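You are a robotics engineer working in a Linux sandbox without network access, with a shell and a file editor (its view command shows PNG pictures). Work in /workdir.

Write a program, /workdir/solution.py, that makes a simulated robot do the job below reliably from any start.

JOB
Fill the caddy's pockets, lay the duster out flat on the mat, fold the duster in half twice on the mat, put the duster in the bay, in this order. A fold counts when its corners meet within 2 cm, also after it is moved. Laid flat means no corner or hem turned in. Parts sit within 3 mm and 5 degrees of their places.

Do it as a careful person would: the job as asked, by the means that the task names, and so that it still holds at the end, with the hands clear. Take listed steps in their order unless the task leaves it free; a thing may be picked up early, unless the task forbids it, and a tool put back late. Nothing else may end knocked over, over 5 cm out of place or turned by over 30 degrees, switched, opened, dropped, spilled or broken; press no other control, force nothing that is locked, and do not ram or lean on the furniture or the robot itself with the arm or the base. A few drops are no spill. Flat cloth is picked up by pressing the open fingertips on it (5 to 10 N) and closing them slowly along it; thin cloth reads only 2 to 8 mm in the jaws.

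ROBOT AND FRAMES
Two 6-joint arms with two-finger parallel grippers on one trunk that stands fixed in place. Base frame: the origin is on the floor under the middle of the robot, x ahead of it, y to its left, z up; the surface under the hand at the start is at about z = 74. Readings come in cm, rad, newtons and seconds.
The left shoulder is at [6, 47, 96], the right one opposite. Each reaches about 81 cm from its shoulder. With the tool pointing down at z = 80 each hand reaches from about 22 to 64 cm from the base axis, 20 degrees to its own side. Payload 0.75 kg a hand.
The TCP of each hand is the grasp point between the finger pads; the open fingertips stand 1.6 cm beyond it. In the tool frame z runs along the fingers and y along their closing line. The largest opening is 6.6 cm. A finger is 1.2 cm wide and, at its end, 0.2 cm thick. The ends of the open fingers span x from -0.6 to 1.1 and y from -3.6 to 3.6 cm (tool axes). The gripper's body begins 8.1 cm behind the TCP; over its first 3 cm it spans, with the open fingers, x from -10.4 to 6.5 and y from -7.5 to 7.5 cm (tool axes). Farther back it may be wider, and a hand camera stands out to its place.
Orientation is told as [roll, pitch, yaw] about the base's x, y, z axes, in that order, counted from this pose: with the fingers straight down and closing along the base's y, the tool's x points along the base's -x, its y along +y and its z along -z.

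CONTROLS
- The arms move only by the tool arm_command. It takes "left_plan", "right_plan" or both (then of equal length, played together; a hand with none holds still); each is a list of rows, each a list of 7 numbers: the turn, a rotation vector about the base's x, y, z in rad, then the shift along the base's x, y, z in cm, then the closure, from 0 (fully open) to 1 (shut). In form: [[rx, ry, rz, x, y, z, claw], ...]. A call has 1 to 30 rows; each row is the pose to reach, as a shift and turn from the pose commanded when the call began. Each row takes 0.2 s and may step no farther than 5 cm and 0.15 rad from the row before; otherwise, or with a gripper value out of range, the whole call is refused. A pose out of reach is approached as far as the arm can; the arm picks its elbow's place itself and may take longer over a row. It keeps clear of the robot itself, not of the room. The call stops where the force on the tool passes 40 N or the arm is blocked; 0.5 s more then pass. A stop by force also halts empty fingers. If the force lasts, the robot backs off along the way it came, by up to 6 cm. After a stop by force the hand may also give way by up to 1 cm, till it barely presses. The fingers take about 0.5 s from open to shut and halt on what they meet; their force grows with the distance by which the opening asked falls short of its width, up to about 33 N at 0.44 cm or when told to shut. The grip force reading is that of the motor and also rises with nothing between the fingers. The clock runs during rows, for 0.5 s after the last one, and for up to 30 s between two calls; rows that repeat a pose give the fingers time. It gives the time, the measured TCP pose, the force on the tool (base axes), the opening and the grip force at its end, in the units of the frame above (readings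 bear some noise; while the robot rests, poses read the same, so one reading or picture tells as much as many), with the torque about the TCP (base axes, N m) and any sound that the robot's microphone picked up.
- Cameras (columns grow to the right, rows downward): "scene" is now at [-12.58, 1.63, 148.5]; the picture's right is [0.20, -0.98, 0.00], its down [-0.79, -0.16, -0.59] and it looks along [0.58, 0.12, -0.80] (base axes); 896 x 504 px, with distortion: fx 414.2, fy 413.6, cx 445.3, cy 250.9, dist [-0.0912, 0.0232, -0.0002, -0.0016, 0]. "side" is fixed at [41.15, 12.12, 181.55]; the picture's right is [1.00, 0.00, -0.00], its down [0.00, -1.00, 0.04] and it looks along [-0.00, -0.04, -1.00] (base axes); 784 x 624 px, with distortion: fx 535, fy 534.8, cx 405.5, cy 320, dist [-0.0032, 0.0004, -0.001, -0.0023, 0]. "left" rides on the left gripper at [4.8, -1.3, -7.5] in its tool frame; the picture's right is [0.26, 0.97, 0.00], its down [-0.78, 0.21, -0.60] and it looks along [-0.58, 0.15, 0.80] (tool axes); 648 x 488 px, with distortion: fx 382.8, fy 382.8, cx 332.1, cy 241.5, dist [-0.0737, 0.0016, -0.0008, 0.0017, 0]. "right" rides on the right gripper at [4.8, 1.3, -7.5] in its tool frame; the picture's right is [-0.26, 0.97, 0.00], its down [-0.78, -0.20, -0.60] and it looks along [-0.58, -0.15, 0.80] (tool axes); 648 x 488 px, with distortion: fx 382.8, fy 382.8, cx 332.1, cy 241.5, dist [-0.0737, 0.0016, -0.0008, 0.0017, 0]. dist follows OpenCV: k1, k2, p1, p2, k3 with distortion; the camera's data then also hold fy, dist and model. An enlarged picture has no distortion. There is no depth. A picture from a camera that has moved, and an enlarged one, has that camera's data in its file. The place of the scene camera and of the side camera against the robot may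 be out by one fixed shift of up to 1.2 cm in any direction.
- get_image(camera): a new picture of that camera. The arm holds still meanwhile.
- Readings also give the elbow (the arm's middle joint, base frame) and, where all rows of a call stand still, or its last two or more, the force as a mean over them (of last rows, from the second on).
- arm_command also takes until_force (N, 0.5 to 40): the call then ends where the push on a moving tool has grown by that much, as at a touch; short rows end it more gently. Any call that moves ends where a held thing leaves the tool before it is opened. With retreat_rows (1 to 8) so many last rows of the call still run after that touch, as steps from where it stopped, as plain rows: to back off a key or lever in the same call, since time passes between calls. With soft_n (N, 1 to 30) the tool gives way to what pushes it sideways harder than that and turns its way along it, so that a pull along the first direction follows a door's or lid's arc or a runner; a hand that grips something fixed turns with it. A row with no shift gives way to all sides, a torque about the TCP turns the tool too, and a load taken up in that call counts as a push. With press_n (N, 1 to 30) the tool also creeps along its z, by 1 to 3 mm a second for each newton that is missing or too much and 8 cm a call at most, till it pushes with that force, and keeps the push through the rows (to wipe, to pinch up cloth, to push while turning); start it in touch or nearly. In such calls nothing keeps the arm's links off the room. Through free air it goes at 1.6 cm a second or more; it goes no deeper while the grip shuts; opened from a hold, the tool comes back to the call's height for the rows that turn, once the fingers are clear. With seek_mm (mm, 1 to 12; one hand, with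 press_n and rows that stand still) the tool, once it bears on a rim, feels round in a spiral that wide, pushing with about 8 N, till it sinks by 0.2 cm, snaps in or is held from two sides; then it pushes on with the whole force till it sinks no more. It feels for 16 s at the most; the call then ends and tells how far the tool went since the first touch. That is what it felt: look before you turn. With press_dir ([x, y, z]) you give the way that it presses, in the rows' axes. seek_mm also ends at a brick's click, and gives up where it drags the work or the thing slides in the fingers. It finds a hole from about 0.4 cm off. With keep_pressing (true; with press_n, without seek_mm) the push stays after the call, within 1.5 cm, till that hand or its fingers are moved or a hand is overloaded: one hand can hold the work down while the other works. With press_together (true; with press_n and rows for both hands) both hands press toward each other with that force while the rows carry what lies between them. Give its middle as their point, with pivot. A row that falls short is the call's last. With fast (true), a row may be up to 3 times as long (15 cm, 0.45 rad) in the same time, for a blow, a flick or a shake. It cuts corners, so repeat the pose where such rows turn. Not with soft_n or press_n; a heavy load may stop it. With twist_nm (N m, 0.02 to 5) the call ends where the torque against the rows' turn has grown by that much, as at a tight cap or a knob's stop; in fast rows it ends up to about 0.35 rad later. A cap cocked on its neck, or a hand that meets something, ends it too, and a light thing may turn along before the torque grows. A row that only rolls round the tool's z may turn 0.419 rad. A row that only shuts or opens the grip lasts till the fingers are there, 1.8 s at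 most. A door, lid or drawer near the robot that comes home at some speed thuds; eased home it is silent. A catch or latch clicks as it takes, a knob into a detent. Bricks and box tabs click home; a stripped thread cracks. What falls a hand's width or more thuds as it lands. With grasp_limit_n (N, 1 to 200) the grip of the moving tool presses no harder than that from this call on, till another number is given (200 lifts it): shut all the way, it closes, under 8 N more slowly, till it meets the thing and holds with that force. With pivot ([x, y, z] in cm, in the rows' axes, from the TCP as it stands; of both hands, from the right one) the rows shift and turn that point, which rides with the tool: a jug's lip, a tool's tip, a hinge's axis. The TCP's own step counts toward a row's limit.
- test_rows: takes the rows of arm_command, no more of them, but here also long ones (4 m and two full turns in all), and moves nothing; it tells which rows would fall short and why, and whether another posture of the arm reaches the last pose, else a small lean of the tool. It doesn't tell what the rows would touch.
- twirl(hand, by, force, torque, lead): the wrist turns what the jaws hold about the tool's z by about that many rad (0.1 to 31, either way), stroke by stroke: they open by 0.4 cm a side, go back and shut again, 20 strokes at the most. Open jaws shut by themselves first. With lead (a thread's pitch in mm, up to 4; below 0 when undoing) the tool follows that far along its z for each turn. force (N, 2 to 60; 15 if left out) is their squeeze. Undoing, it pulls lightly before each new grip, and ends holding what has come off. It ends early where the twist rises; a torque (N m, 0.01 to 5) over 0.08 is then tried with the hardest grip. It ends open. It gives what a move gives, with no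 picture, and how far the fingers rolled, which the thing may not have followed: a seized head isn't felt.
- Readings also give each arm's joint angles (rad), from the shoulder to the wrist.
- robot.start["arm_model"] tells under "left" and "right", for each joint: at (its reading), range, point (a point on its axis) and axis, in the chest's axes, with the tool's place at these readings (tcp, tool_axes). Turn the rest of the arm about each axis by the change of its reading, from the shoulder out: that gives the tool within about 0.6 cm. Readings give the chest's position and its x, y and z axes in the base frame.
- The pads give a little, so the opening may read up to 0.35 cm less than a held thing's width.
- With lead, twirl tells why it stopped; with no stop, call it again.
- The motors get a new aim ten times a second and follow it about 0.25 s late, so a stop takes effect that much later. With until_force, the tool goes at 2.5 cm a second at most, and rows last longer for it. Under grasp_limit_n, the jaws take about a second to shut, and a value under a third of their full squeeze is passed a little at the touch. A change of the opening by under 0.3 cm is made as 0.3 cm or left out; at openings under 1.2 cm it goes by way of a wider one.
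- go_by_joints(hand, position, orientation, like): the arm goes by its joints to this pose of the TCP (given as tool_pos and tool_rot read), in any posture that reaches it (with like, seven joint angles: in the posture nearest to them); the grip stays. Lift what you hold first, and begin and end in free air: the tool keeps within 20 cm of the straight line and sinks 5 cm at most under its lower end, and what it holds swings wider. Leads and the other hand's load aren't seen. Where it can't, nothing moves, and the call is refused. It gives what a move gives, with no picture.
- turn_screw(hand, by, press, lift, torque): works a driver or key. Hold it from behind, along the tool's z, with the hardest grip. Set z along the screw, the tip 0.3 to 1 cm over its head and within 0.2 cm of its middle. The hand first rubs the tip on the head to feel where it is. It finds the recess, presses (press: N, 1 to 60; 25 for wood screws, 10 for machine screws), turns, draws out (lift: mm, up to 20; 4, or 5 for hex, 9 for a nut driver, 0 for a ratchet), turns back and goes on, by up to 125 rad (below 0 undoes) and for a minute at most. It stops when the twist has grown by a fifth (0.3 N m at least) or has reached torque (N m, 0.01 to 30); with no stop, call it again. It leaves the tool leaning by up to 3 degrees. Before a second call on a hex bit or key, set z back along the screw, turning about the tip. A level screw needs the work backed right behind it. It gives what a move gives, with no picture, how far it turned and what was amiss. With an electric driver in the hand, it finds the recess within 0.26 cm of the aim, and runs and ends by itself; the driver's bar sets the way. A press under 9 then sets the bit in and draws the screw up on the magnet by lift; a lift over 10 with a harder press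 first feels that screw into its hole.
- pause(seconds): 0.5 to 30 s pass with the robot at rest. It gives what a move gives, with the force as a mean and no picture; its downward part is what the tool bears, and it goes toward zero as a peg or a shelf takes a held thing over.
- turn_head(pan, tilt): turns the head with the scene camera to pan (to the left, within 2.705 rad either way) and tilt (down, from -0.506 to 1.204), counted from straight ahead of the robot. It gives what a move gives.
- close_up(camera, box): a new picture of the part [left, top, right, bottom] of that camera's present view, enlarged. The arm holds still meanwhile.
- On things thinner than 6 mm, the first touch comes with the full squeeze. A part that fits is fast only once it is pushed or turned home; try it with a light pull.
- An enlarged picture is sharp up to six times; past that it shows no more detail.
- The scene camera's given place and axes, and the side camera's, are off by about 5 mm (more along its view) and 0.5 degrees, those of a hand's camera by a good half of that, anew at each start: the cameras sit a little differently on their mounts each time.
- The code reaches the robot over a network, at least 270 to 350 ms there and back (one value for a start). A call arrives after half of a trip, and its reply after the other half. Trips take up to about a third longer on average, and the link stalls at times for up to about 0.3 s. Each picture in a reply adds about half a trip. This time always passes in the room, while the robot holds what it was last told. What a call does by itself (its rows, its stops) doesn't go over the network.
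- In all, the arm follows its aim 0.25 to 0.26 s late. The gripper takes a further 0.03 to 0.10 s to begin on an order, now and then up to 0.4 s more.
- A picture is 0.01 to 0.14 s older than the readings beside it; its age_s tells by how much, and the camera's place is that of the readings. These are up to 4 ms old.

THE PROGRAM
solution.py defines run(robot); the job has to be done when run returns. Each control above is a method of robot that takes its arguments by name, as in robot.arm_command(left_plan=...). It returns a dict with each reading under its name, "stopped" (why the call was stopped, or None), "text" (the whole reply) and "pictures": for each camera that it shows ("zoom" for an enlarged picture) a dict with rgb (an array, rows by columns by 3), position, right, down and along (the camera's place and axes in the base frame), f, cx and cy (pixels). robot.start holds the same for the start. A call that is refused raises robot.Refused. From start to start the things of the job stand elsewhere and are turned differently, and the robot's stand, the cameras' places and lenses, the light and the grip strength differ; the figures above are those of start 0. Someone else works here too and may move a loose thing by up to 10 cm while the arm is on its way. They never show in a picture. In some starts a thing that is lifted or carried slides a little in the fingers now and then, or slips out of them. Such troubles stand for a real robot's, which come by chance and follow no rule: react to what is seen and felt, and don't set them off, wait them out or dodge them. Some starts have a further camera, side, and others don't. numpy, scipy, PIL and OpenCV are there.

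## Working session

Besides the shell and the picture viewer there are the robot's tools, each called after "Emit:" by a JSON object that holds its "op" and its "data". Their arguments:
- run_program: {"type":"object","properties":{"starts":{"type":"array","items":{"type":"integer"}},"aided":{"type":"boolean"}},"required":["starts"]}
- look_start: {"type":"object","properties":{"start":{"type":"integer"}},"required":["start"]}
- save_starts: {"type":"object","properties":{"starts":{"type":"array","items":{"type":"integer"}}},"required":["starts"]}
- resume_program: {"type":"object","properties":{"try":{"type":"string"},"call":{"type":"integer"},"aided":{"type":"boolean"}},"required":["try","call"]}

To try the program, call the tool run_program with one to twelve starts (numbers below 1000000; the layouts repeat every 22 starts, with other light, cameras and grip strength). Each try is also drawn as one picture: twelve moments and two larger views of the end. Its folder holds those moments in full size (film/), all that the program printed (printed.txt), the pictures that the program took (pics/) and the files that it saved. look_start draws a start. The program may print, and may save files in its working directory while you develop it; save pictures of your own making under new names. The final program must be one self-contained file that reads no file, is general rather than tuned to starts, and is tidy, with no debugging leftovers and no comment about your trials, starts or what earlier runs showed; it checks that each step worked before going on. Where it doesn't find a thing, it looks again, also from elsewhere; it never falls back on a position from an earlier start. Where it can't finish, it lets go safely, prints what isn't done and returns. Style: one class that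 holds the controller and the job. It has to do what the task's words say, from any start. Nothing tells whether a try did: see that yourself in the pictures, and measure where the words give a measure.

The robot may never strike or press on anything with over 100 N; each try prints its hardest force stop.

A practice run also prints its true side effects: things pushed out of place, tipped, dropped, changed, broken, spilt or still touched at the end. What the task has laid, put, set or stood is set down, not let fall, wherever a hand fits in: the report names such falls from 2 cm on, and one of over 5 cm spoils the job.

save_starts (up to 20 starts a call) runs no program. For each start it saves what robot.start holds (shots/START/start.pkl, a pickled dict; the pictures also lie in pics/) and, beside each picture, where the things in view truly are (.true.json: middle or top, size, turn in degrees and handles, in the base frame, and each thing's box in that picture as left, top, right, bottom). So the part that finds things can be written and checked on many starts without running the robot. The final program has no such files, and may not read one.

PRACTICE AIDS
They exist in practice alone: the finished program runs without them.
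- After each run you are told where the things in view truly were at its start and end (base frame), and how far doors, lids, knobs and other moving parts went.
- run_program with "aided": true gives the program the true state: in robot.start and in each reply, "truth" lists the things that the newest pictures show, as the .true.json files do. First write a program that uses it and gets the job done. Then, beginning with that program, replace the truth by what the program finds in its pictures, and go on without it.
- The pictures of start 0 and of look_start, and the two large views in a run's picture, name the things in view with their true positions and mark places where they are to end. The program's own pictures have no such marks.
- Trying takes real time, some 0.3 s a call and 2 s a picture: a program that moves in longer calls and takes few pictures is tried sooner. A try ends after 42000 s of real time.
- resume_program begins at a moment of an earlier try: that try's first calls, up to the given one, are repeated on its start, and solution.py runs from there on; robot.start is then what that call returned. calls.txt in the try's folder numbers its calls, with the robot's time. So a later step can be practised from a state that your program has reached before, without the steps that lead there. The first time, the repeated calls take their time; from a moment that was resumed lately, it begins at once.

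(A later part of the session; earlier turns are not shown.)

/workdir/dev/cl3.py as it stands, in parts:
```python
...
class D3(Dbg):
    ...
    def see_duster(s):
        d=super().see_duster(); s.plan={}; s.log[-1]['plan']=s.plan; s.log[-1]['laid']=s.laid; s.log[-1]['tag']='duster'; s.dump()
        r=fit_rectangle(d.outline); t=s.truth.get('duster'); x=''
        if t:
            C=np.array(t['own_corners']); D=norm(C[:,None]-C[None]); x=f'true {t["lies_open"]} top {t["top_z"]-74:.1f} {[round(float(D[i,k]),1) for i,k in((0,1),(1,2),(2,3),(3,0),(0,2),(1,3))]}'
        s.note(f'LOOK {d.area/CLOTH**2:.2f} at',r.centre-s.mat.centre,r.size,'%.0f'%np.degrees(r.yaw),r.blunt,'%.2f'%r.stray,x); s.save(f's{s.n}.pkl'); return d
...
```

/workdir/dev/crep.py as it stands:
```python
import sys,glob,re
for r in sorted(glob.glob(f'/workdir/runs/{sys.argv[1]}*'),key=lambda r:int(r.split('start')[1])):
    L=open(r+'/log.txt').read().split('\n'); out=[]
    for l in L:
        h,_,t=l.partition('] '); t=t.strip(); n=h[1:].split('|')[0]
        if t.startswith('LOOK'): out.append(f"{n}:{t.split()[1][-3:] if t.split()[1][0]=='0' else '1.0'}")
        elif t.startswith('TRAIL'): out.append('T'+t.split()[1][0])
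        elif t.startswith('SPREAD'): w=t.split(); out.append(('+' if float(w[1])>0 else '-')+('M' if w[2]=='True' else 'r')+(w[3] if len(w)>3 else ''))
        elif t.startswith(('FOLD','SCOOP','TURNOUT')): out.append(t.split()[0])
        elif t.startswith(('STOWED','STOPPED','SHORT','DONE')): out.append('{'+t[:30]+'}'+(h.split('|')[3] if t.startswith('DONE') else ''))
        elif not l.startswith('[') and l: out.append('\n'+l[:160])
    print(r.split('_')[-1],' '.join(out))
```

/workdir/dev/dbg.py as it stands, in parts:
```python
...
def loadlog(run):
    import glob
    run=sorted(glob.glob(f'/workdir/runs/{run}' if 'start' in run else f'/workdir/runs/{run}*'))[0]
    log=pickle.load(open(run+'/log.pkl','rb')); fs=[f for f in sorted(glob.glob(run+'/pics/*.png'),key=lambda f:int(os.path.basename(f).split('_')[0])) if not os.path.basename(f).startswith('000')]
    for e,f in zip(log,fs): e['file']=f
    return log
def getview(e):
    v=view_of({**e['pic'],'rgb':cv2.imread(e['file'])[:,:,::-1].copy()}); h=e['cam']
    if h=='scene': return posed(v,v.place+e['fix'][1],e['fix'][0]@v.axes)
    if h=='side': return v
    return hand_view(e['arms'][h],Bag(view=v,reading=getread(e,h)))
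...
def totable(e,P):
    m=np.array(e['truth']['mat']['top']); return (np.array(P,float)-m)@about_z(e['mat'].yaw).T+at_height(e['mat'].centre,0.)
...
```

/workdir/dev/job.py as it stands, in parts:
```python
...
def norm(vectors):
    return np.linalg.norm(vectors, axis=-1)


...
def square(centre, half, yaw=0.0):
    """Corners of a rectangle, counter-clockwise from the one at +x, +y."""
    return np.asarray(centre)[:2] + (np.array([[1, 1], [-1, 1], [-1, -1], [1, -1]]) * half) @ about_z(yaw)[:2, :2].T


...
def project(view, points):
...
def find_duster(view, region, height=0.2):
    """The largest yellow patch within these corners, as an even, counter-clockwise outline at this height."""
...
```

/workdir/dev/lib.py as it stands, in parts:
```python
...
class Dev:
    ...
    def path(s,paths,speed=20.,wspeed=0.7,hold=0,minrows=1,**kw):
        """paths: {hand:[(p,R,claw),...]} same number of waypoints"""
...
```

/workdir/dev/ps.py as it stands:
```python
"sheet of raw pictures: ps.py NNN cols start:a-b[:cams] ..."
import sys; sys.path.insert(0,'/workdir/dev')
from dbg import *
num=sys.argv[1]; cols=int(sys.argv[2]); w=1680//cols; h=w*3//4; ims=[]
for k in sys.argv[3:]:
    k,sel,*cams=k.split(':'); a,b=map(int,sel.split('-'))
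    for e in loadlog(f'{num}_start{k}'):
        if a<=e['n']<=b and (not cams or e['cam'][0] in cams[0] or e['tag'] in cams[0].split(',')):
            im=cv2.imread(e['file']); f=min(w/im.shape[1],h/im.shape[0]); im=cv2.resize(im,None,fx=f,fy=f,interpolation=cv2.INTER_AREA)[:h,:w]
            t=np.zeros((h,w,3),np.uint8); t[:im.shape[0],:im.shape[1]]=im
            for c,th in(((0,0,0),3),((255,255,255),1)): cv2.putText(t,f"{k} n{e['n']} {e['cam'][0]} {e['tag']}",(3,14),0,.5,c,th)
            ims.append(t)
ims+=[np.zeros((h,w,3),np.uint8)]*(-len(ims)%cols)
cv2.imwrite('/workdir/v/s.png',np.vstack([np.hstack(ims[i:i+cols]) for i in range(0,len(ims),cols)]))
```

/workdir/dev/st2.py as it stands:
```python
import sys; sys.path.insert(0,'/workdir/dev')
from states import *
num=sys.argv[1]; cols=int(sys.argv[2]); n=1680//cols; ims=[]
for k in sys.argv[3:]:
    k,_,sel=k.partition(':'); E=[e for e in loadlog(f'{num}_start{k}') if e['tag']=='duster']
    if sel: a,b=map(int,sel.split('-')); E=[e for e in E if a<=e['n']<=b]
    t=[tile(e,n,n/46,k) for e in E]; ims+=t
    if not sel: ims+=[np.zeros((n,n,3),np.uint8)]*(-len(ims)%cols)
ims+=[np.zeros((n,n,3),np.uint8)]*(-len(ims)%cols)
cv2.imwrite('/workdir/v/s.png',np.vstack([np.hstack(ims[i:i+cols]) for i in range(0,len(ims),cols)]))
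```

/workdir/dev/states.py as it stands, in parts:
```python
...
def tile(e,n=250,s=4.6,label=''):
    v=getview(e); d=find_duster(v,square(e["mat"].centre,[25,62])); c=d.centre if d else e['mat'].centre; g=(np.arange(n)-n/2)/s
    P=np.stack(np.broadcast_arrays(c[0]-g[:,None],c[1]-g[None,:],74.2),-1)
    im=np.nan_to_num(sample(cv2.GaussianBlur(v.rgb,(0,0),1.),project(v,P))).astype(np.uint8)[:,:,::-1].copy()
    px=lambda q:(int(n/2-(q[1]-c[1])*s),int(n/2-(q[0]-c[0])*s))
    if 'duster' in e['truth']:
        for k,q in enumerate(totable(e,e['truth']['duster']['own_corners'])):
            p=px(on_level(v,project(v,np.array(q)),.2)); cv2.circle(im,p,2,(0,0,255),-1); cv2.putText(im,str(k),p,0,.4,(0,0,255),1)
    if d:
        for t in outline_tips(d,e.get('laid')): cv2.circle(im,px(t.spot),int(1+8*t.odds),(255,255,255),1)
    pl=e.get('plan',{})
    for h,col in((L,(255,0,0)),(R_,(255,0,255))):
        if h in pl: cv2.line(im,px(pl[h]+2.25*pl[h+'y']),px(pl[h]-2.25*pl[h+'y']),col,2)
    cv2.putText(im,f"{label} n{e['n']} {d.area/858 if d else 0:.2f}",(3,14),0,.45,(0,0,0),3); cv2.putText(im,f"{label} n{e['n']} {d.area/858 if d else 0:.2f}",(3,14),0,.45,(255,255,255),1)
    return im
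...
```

```bash
cd /workdir && cat > dev/byv.py <<'EOF'
"results of passes by variant: byv.py NNN cols variants"
import sys,glob,re; sys.path.insert(0,'/workdir/dev')
from states import *
num=sys.argv[1]; cols=int(sys.argv[2]); n=1680//cols; ims=[]
for v in sys.argv[3].split(','):
  for r in sorted(glob.glob(f'/workdir/runs/{num}*')):
    k=r.split('start')[1]; E={e['n']:e for e in loadlog(f'{num}_start{k}')}; last=None
    for l in open(r+'/log.txt'):
        h,_,t=l.partition('] '); t=t.strip()
        if t.startswith('SPREAD'): last=t.split()
        elif t.startswith('LOOK'):
            if last and last[3]==v: ims.append(tile(E[int(h[1:].split('|')[0])],n,n/40,f"{v}{'+' if float(last[1])>0 else '-'} {k}"))
            last=None
ims+=[np.zeros((n,n,3),np.uint8)]*(-len(ims)%cols)
cv2.imwrite('/workdir/v/s.png',np.vstack([np.hstack(ims[i:i+cols]) for i in range(0,len(ims),cols)]))
EOF
python3 dev/byv.py 048 7 H,J,K,G
```

```text
(no output)
```

View /workdir/v/s.png

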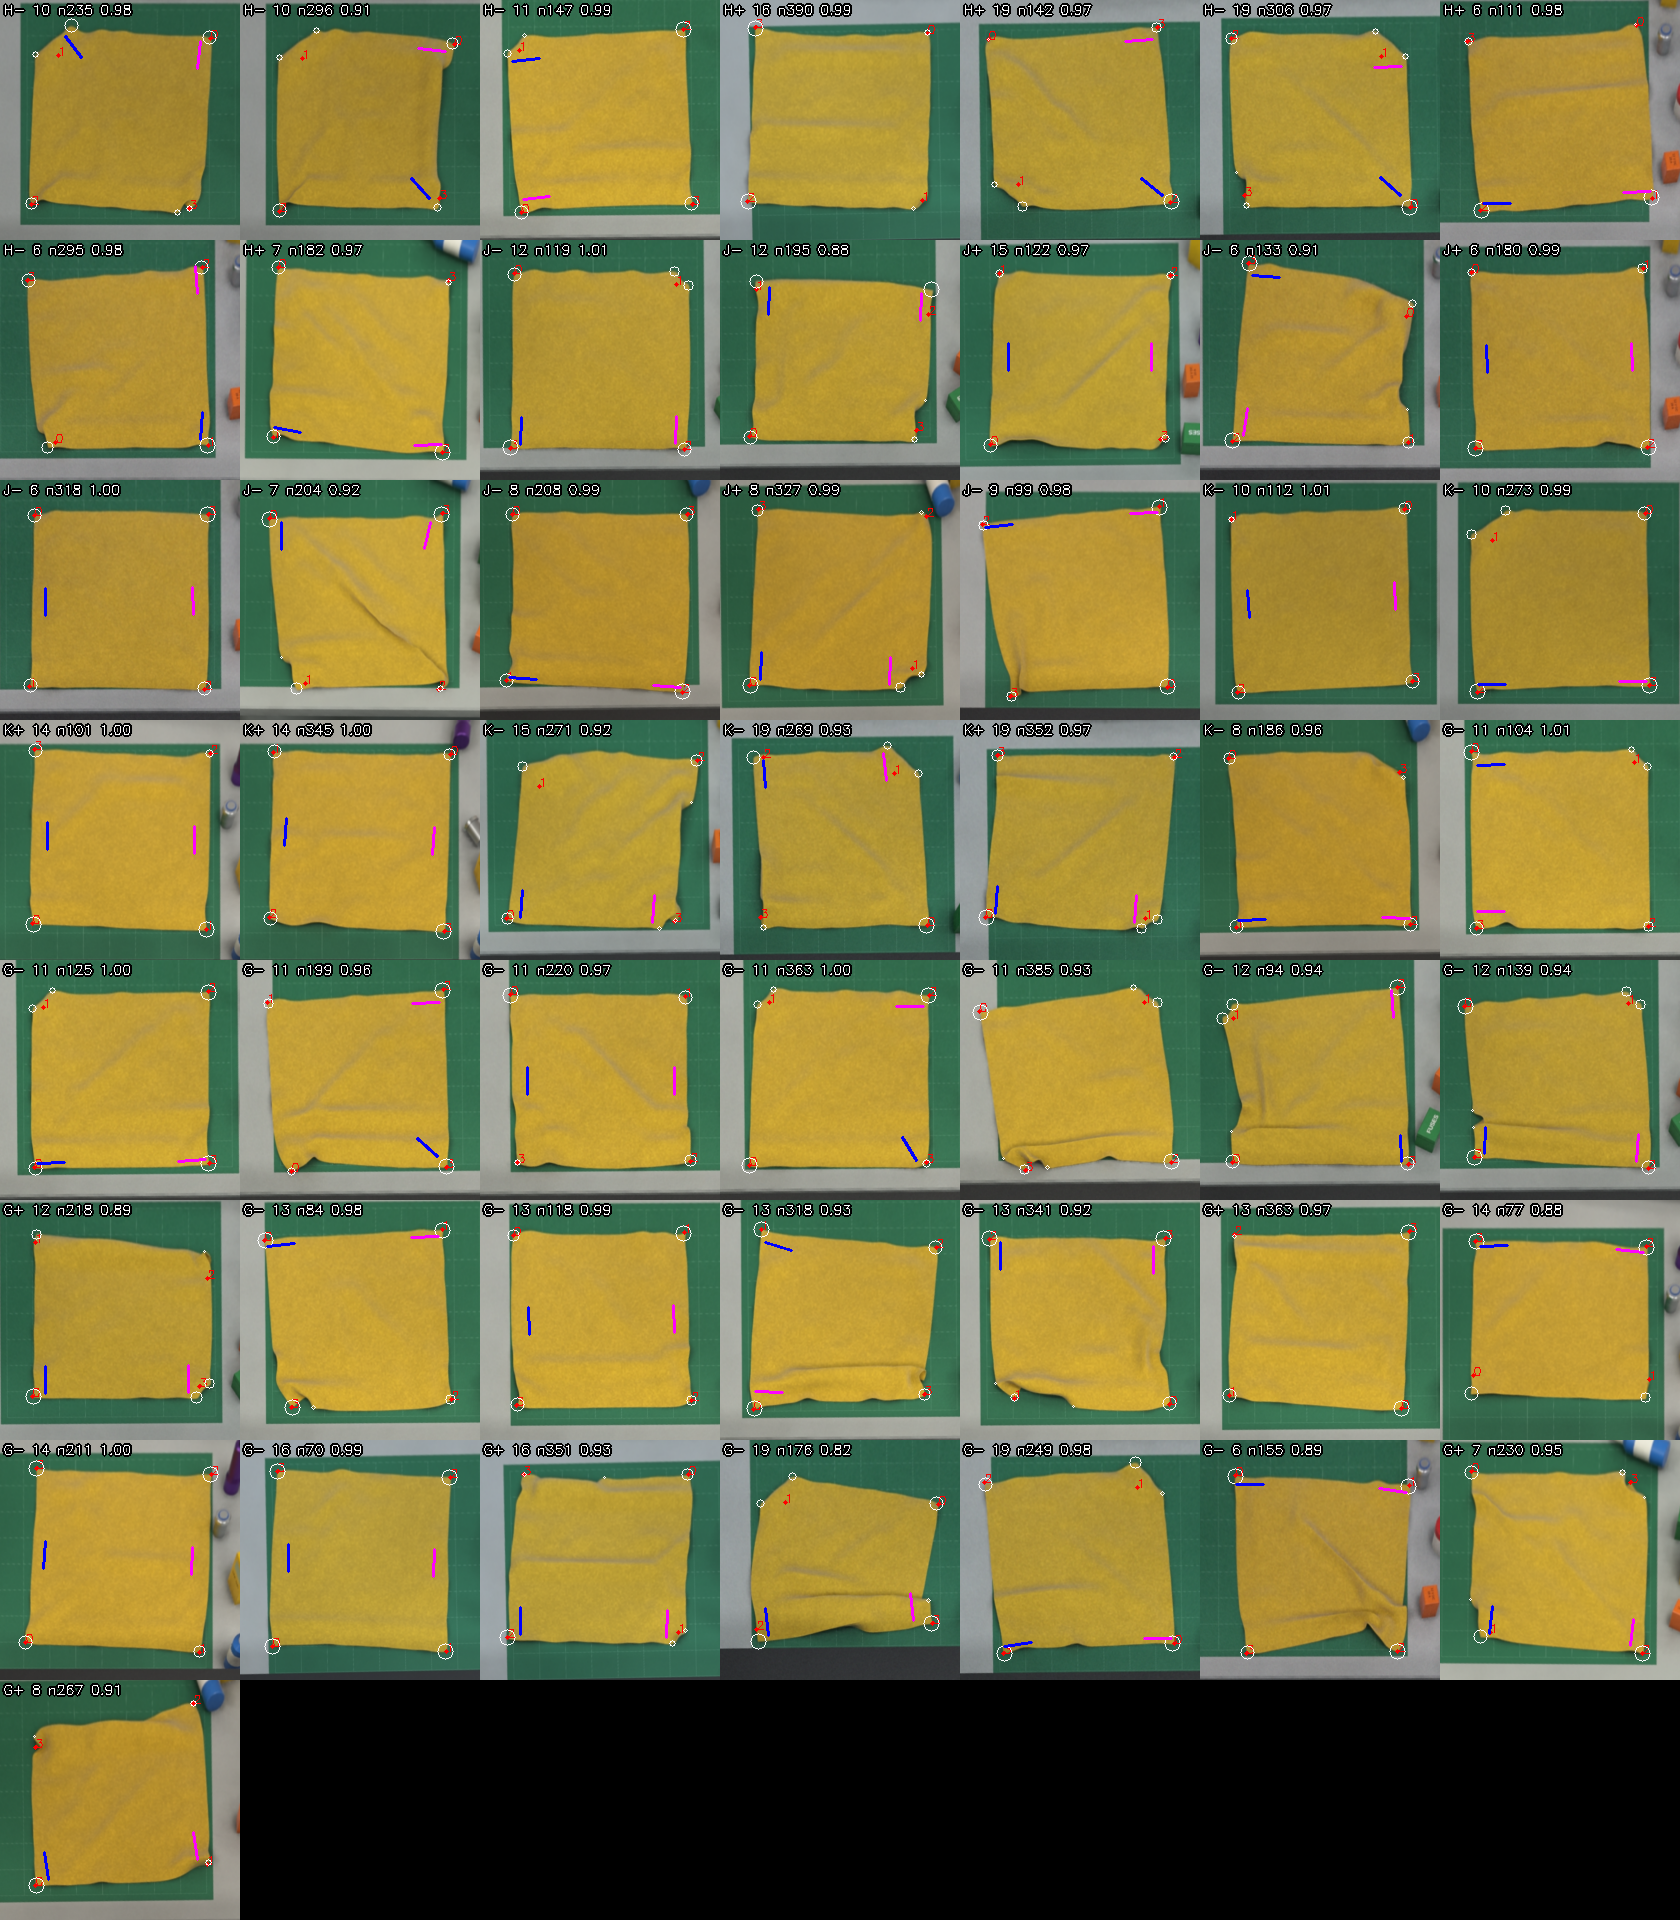

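```bash
cd /workdir && python3 dev/ps.py 048 6 14:122-149 9:277-305 16:93-119 8:116-143 13:138-165 10:134-161
```

```text
(no output)
```

View /workdir/v/s.png

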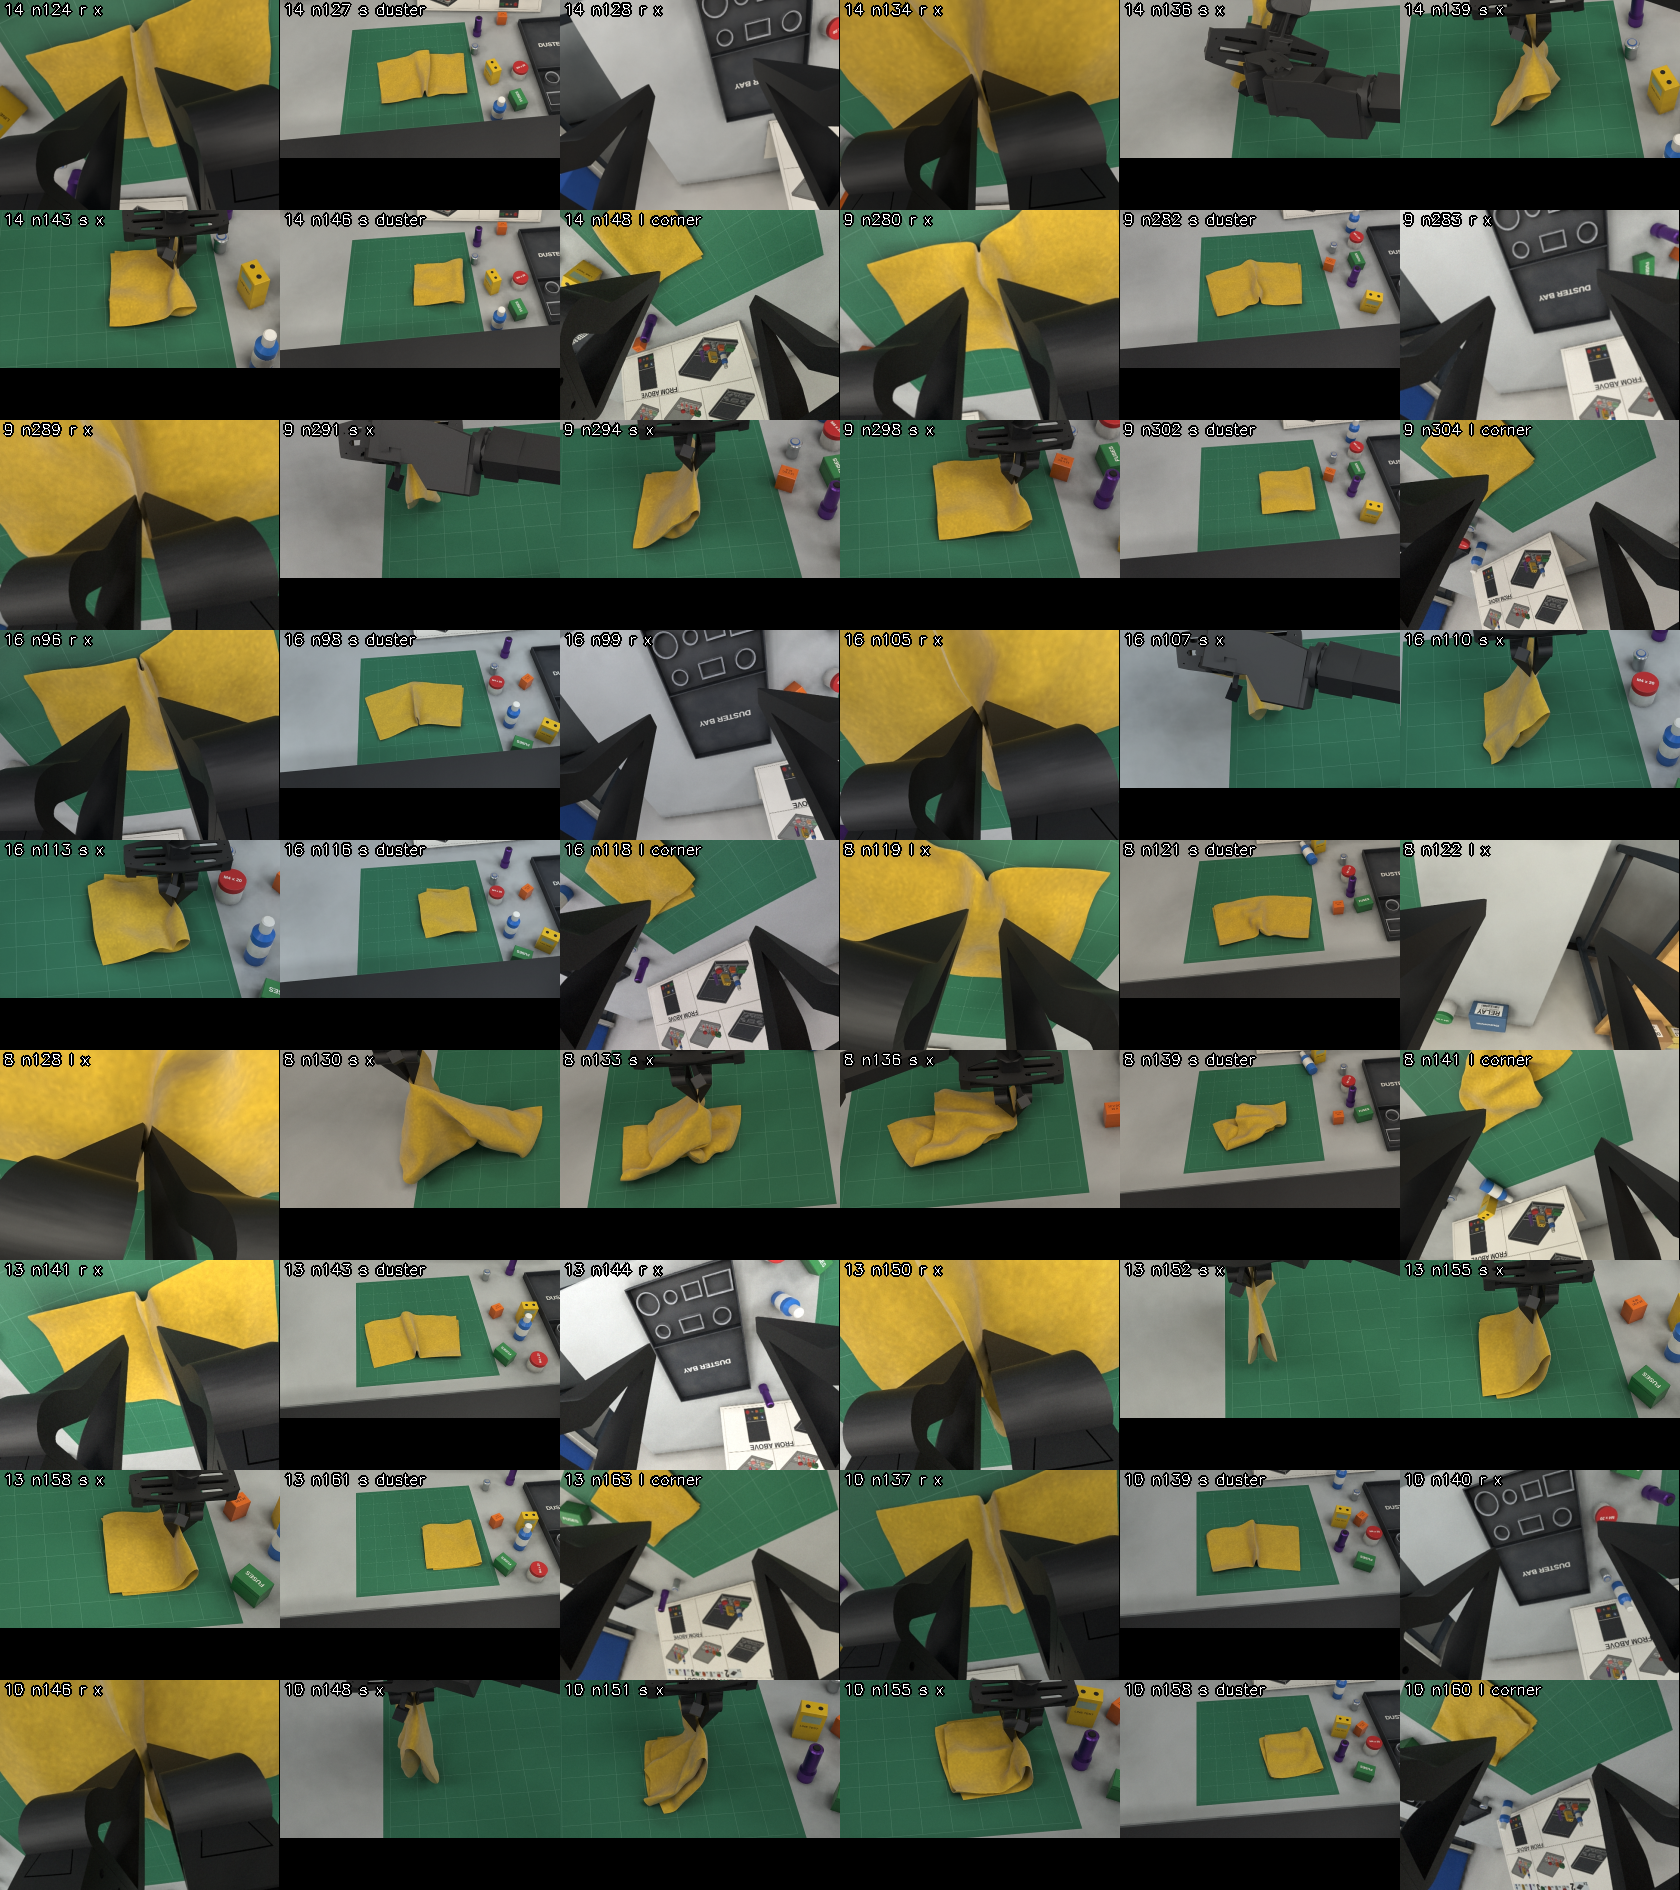

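```bash
cd /workdir && python3 dev/st2.py 048 10 11:0-240 12 19 10:160-400; python3 dev/crep.py 044 | cut -c1-400
```

```text
start0 181:.29 Tl 200:.30 +r 219:.75 -r 240:.97 -r 256:.86 +M 272:.98 -M 289:1.0 FOLD1 302:.45 303:.45 {STOPPED stopped in row 10 (lef} +r 320:.49 +r 338:.88 -M 353:.97 +M 369:1.0 -M 385:1.0 FOLD1 405:.94 406:.94 -M {DONE ['laying the duster flat,}r4669
start2 162:.26 Tl 177:.32 +r 199:.95 {STOPPED stopped in row 3 (left} -M 222:.88 +M 250:.89 -M 266:1.0 -r 284:.76 +r 315:.84 -M 330:.84 +M 347:.87 -M 362:.85 +M 378:.92 {STOPPED stopped in row 10 (rig} -M 395:.86 +M 411:.91 -M {DONE ['laying the duster flat,}r4952
start4 185:.29 Tl 198:.44 -r 218:.42 -r 236:.85 -M 253:.99 +r 268:.84 -M 283:.99 TURNOUT +r 307:.89 -M 322:1.0 FOLD1 335:.50 FOLD2 353:.21 354:.21 Tl 372:.40 +r 392:.98 TURNOUT -r 417:.89 +M 433:1.0 FOLD1 447:.44 {DONE ['laying the duster flat,}r4787
start6 157:.26 Tl 170:.34 +r 188:.66 -r 203:.98 -M 221:1.0 FOLD1 233:.48 FOLD2 253:.41 254:.41 +r 276:.54 {STOPPED stopped in row 10 (rig} -r 295:.78 -r 313:.85 +M 329:.98 +r 346:.87 -M 369:.85 -M 387:.96 TURNOUT +r 408:.28 -r {DONE ['laying the duster flat,}r4806
start8 {STOPPED stopped in row 3 (righ} 230:.22 Tl 248:.29 +r 264:.47 -r 283:.51 +r 312:.76 {STOPPED stopped in row 10 (rig} +r 331:.85 -M 346:.94 -M 364:.96 -M 385:.84 +M 408:.88 -M 423:1.0 +M 439:.97 +r 462:.74 -r 487:.95 +M {DONE ['laying the duster flat,}r5323
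start11 163:.26 Tl 177:.31 +r 200:.50 222:.50 -r 238:.94 -M 255:.97 -M 273:.99 FOLD1 286:.44 287:.44 {STOPPED stopped in row 10 (lef} +r 304:1.0 +r 319:.86 -M 339:.87 +M 355:.93 +M 372:.93 +M 394:.81 -M {DONE ['laying the duster flat,}r4880
start12 168:.27 Tl 181:.38 +r 201:.49 -r 219:.93 +r 245:.79 +r 262:.76 -r 282:.94 {STOPPED stopped in row 3 (righ} {STOPPED stopped in row 10 (lef} -M 316:.87 +M 338:.84 -M 353:.88 +M 372:.95 -M 389:.92 411:.96 TURNOUT -r 433:.32 Tl {DONE ['laying the duster flat,}r4675
start14 162:.20 Tl 175:.42 +r 202:.63 -r 218:.99 FOLD1 230:.44 231:.44 +r {STOPPED stopped in row 2 (righ} 247:.25 +r 264:.80 -r 279:.94 +M 295:.96 -M 310:.90 -M 327:1.0 FOLD1 339:.49 FOLD2 357:.45 358:.45 +r 375:.66 -r 399:1.0 -M {DONE ['laying the duster flat,}r4756
start15 176:.24 Tl 189:.41 +r 207:.44 -r 223:.73 +r 239:.99 -M 255:1.0 FOLD1 267:.49 FOLD2 285:.43 286:.43 +r 311:.54 -r 332:.53 +r 348:.53 +r 366:.61 +r 382:.97 +r 397:.86 -M 412:.97 +M {DONE ['laying the duster flat,}r4688
start16 189:.25 Tl 207:.29 +r 222:.44 -r 241:.66 +r 268:.88 -M 295:.78 +r 319:.85 +M 343:.92 -M 361:.95 +r 380:.85 -M 395:1.0 FOLD1 407:.51 FOLD2 425:.24 SCOOP {STOPPED stopped in row 3 (righ} 437:.46 438:.46 +r 454:1.0 -M 469:.95 -M {DONE ['laying the duster flat,}r5040
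start18 158:.25 Tl 181:.35 -r 196:.72 -r 213:.96 +M 236:.99 -M 254:.97 +r 272:.76 -r 287:.94 TURNOUT +r 310:.84 -M 325:.98 TURNOUT +r 346:.34 {STOPPED stopped in row 10 (lef} -r 367:.36 Tl 380:.40 +r {STOPPED stopped in row 2 (left} 406:.30 -r {DONE ['laying the duster flat,}r4902
start20 152:.15 Tl 165:.38 -r 181:.45 +r 207:.38 +r 228:.73 -r 248:.87 -M 266:.94 +r 284:.88 -M 301:1.0 FOLD1 313:.50 FOLD2 333:.26 SCOOP {STOWED True 3.8 [[56.4, -33.2,} {DONE []}r3875
```

View /workdir/v/s.png

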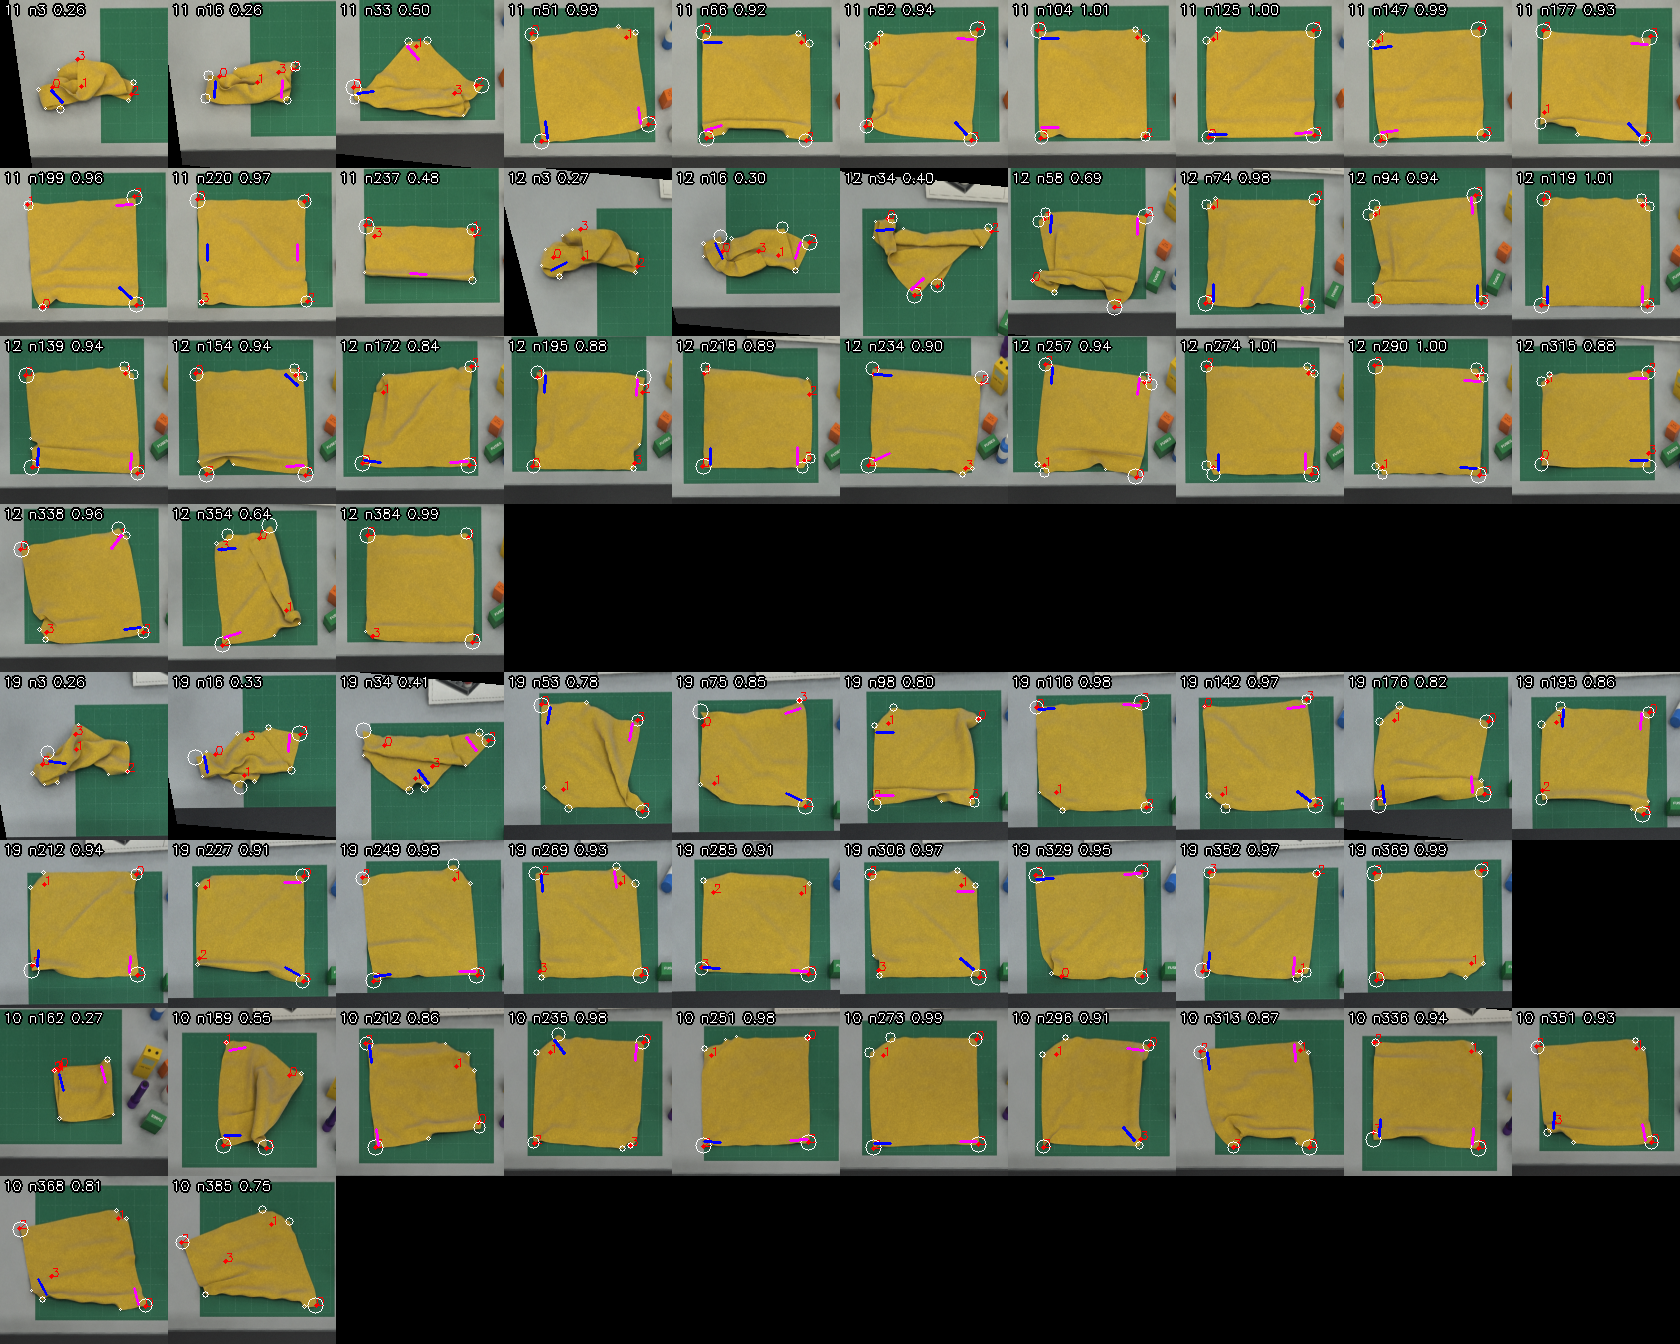

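```bash
cd /workdir && cat > dev/t31.py <<'EOF'
import sys,glob; sys.path.insert(0,'/workdir/dev')
from states import *
ims=[]
for run in sorted(glob.glob('/workdir/runs/04[48]*')):
    run=os.path.basename(run); out=[]
    for e in loadlog(run):
        if e['tag']!='duster' or e['truth']['duster']['lies_open']<.9: continue
        v=getview(e); d=find_duster(v,square(e['mat'].centre,[25,62])); C=totable(e,e['truth']['duster']['own_corners'])
        for k in range(4):
            a,b=C[(k+1)%4],C[k-1]; la,lb=norm(C[k]-a),norm(C[k]-b)
            if 23<la<28.4 and 23<lb<28.4 and abs(la-lb)<1.6:
                out.append(f"n{e['n']}c{k}:{29.3-(la+lb)/2:.1f}z{C[k,2]-74:.1f}")
                p=project(v,C[k]).astype(int); im=cv2.copyMakeBorder(v.rgb[:,:,::-1],60,60,60,60,0)[p[1]:p[1]+120,p[0]:p[0]+120]
                if im.shape[:2]==(120,120):
                    im=cv2.resize(im,(168,168),interpolation=cv2.INTER_CUBIC); cv2.putText(im,run[1:3]+' '+run[9:]+out[-1],(2,12),0,.38,(255,255,255),1); ims.append(im)
    print(run,*out)
ims+=[np.zeros((168,168,3),np.uint8)]*(-len(ims)%10)
cv2.imwrite('/workdir/v/s.png',np.vstack([np.hstack(ims[i:i+10]) for i in range(0,len(ims),10)]))
EOF
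python3 dev/t31.py
```

```text
044_start0
044_start11 n238c2:2.0z0.1 n304c1:1.5z0.1 n355c3:2.4z2.3 n372c3:2.6z2.2
044_start12 n282c0:2.6z1.8 n282c3:2.1z0.1 n389c1:2.4z0.1 n411c0:2.2z0.1
044_start14 n310c2:1.8z0.1 n310c3:2.8z0.1
044_start15 n382c0:3.5z0.1 n412c0:1.5z0.1
044_start16
044_start18 n213c2:1.5z0.1 n287c1:1.6z1.5 n287c2:1.5z0.1
044_start2 n378c1:1.9z1.8
044_start20
044_start4 n392c0:2.1z3.7
044_start6 n387c3:3.2z1.2
044_start8 n346c0:3.5z0.1 n346c1:3.3z0.7 n346c2:3.5z0.3 n346c3:3.6z0.1 n364c1:1.6z2.6 n423c1:1.5z1.8 n423c3:3.2z0.1 n439c0:2.6z0.1 n439c1:1.7z1.8 n487c1:2.5z0.1 n487c2:1.6z0.6
048_start10 n52c1:1.8z0.1 n52c2:1.5z0.1 n235c1:4.0z0.5 n235c2:3.6z0.4 n273c1:3.8z0.5 n336c1:2.5z0.1 n351c0:2.6z0.1 n351c1:2.5z0.1
048_start11 n51c1:3.6z0.1 n66c0:1.9z1.6 n66c1:2.2z0.1 n66c2:2.0z0.6 n66c3:1.7z0.1 n104c1:1.8z0.1 n125c1:2.1z0.1 n147c1:1.9z0.1 n343c1:3.3z0.1 n363c1:2.2z0.1 n385c0:1.8z0.4 n385c1:2.0z0.1
048_start12 n74c0:2.1z0.1 n74c1:2.1z0.1 n119c1:1.9z0.1 n139c1:1.8z0.1 n154c0:1.8z0.1 n154c1:1.9z0.1 n154c2:2.0z0.1 n154c3:1.9z0.1 n257c0:3.7z0.1 n257c2:1.6z0.1 n274c0:2.0z0.1 n274c1:1.9z0.1 n274c2:1.4z0.1 n274c3:1.4z0.1 n290c0:2.2z0.1 n290c1:2.0z0.1 n290c2:1.3z0.1 n290c3:1.5z0.1 n338c1:1.9z0.1 n338c2:2.3z0.1 n384c0:1.5z0.2 n384c3:1.7z0.1
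048_start13 n34c3:2.7z3.2 n46c2:2.8z0.1 n46c3:2.8z3.2 n341c0:2.8z0.1 n341c1:3.1z0.1
048_start14
048_start15 n122c3:1.1z1.3 n271c2:2.4z0.2 n271c3:1.9z0.1 n286c0:2.5z0.5 n286c1:3.4z0.1 n286c2:2.9z0.1 n286c3:2.0z0.1
048_start16 n196c1:2.6z0.1 n351c0:1.9z0.2 n351c1:1.7z1.5 n351c2:1.3z0.9 n351c3:1.6z0.1
048_start19 n116c1:4.8z0.1 n142c1:4.1z0.4 n249c1:3.2z0.1 n269c3:2.0z0.1 n306c1:3.9z0.2 n306c2:3.4z0.1 n306c3:2.2z0.1 n352c0:2.5z0.3 n352c1:2.3z0.1 n369c1:3.1z0.9
048_start6 n86c1:2.9z0.1 n111c3:1.1z0.1
048_start7 n182c1:1.0z0.1 n230c0:2.6z0.3 n230c1:3.1z0.1 n331c1:2.2z1.2 n331c2:2.0z1.0
048_start8 n220c1:1.6z0.2 n220c2:1.2z0.1 n233c0:2.0z0.1 n233c1:1.2z0.3
048_start9
```

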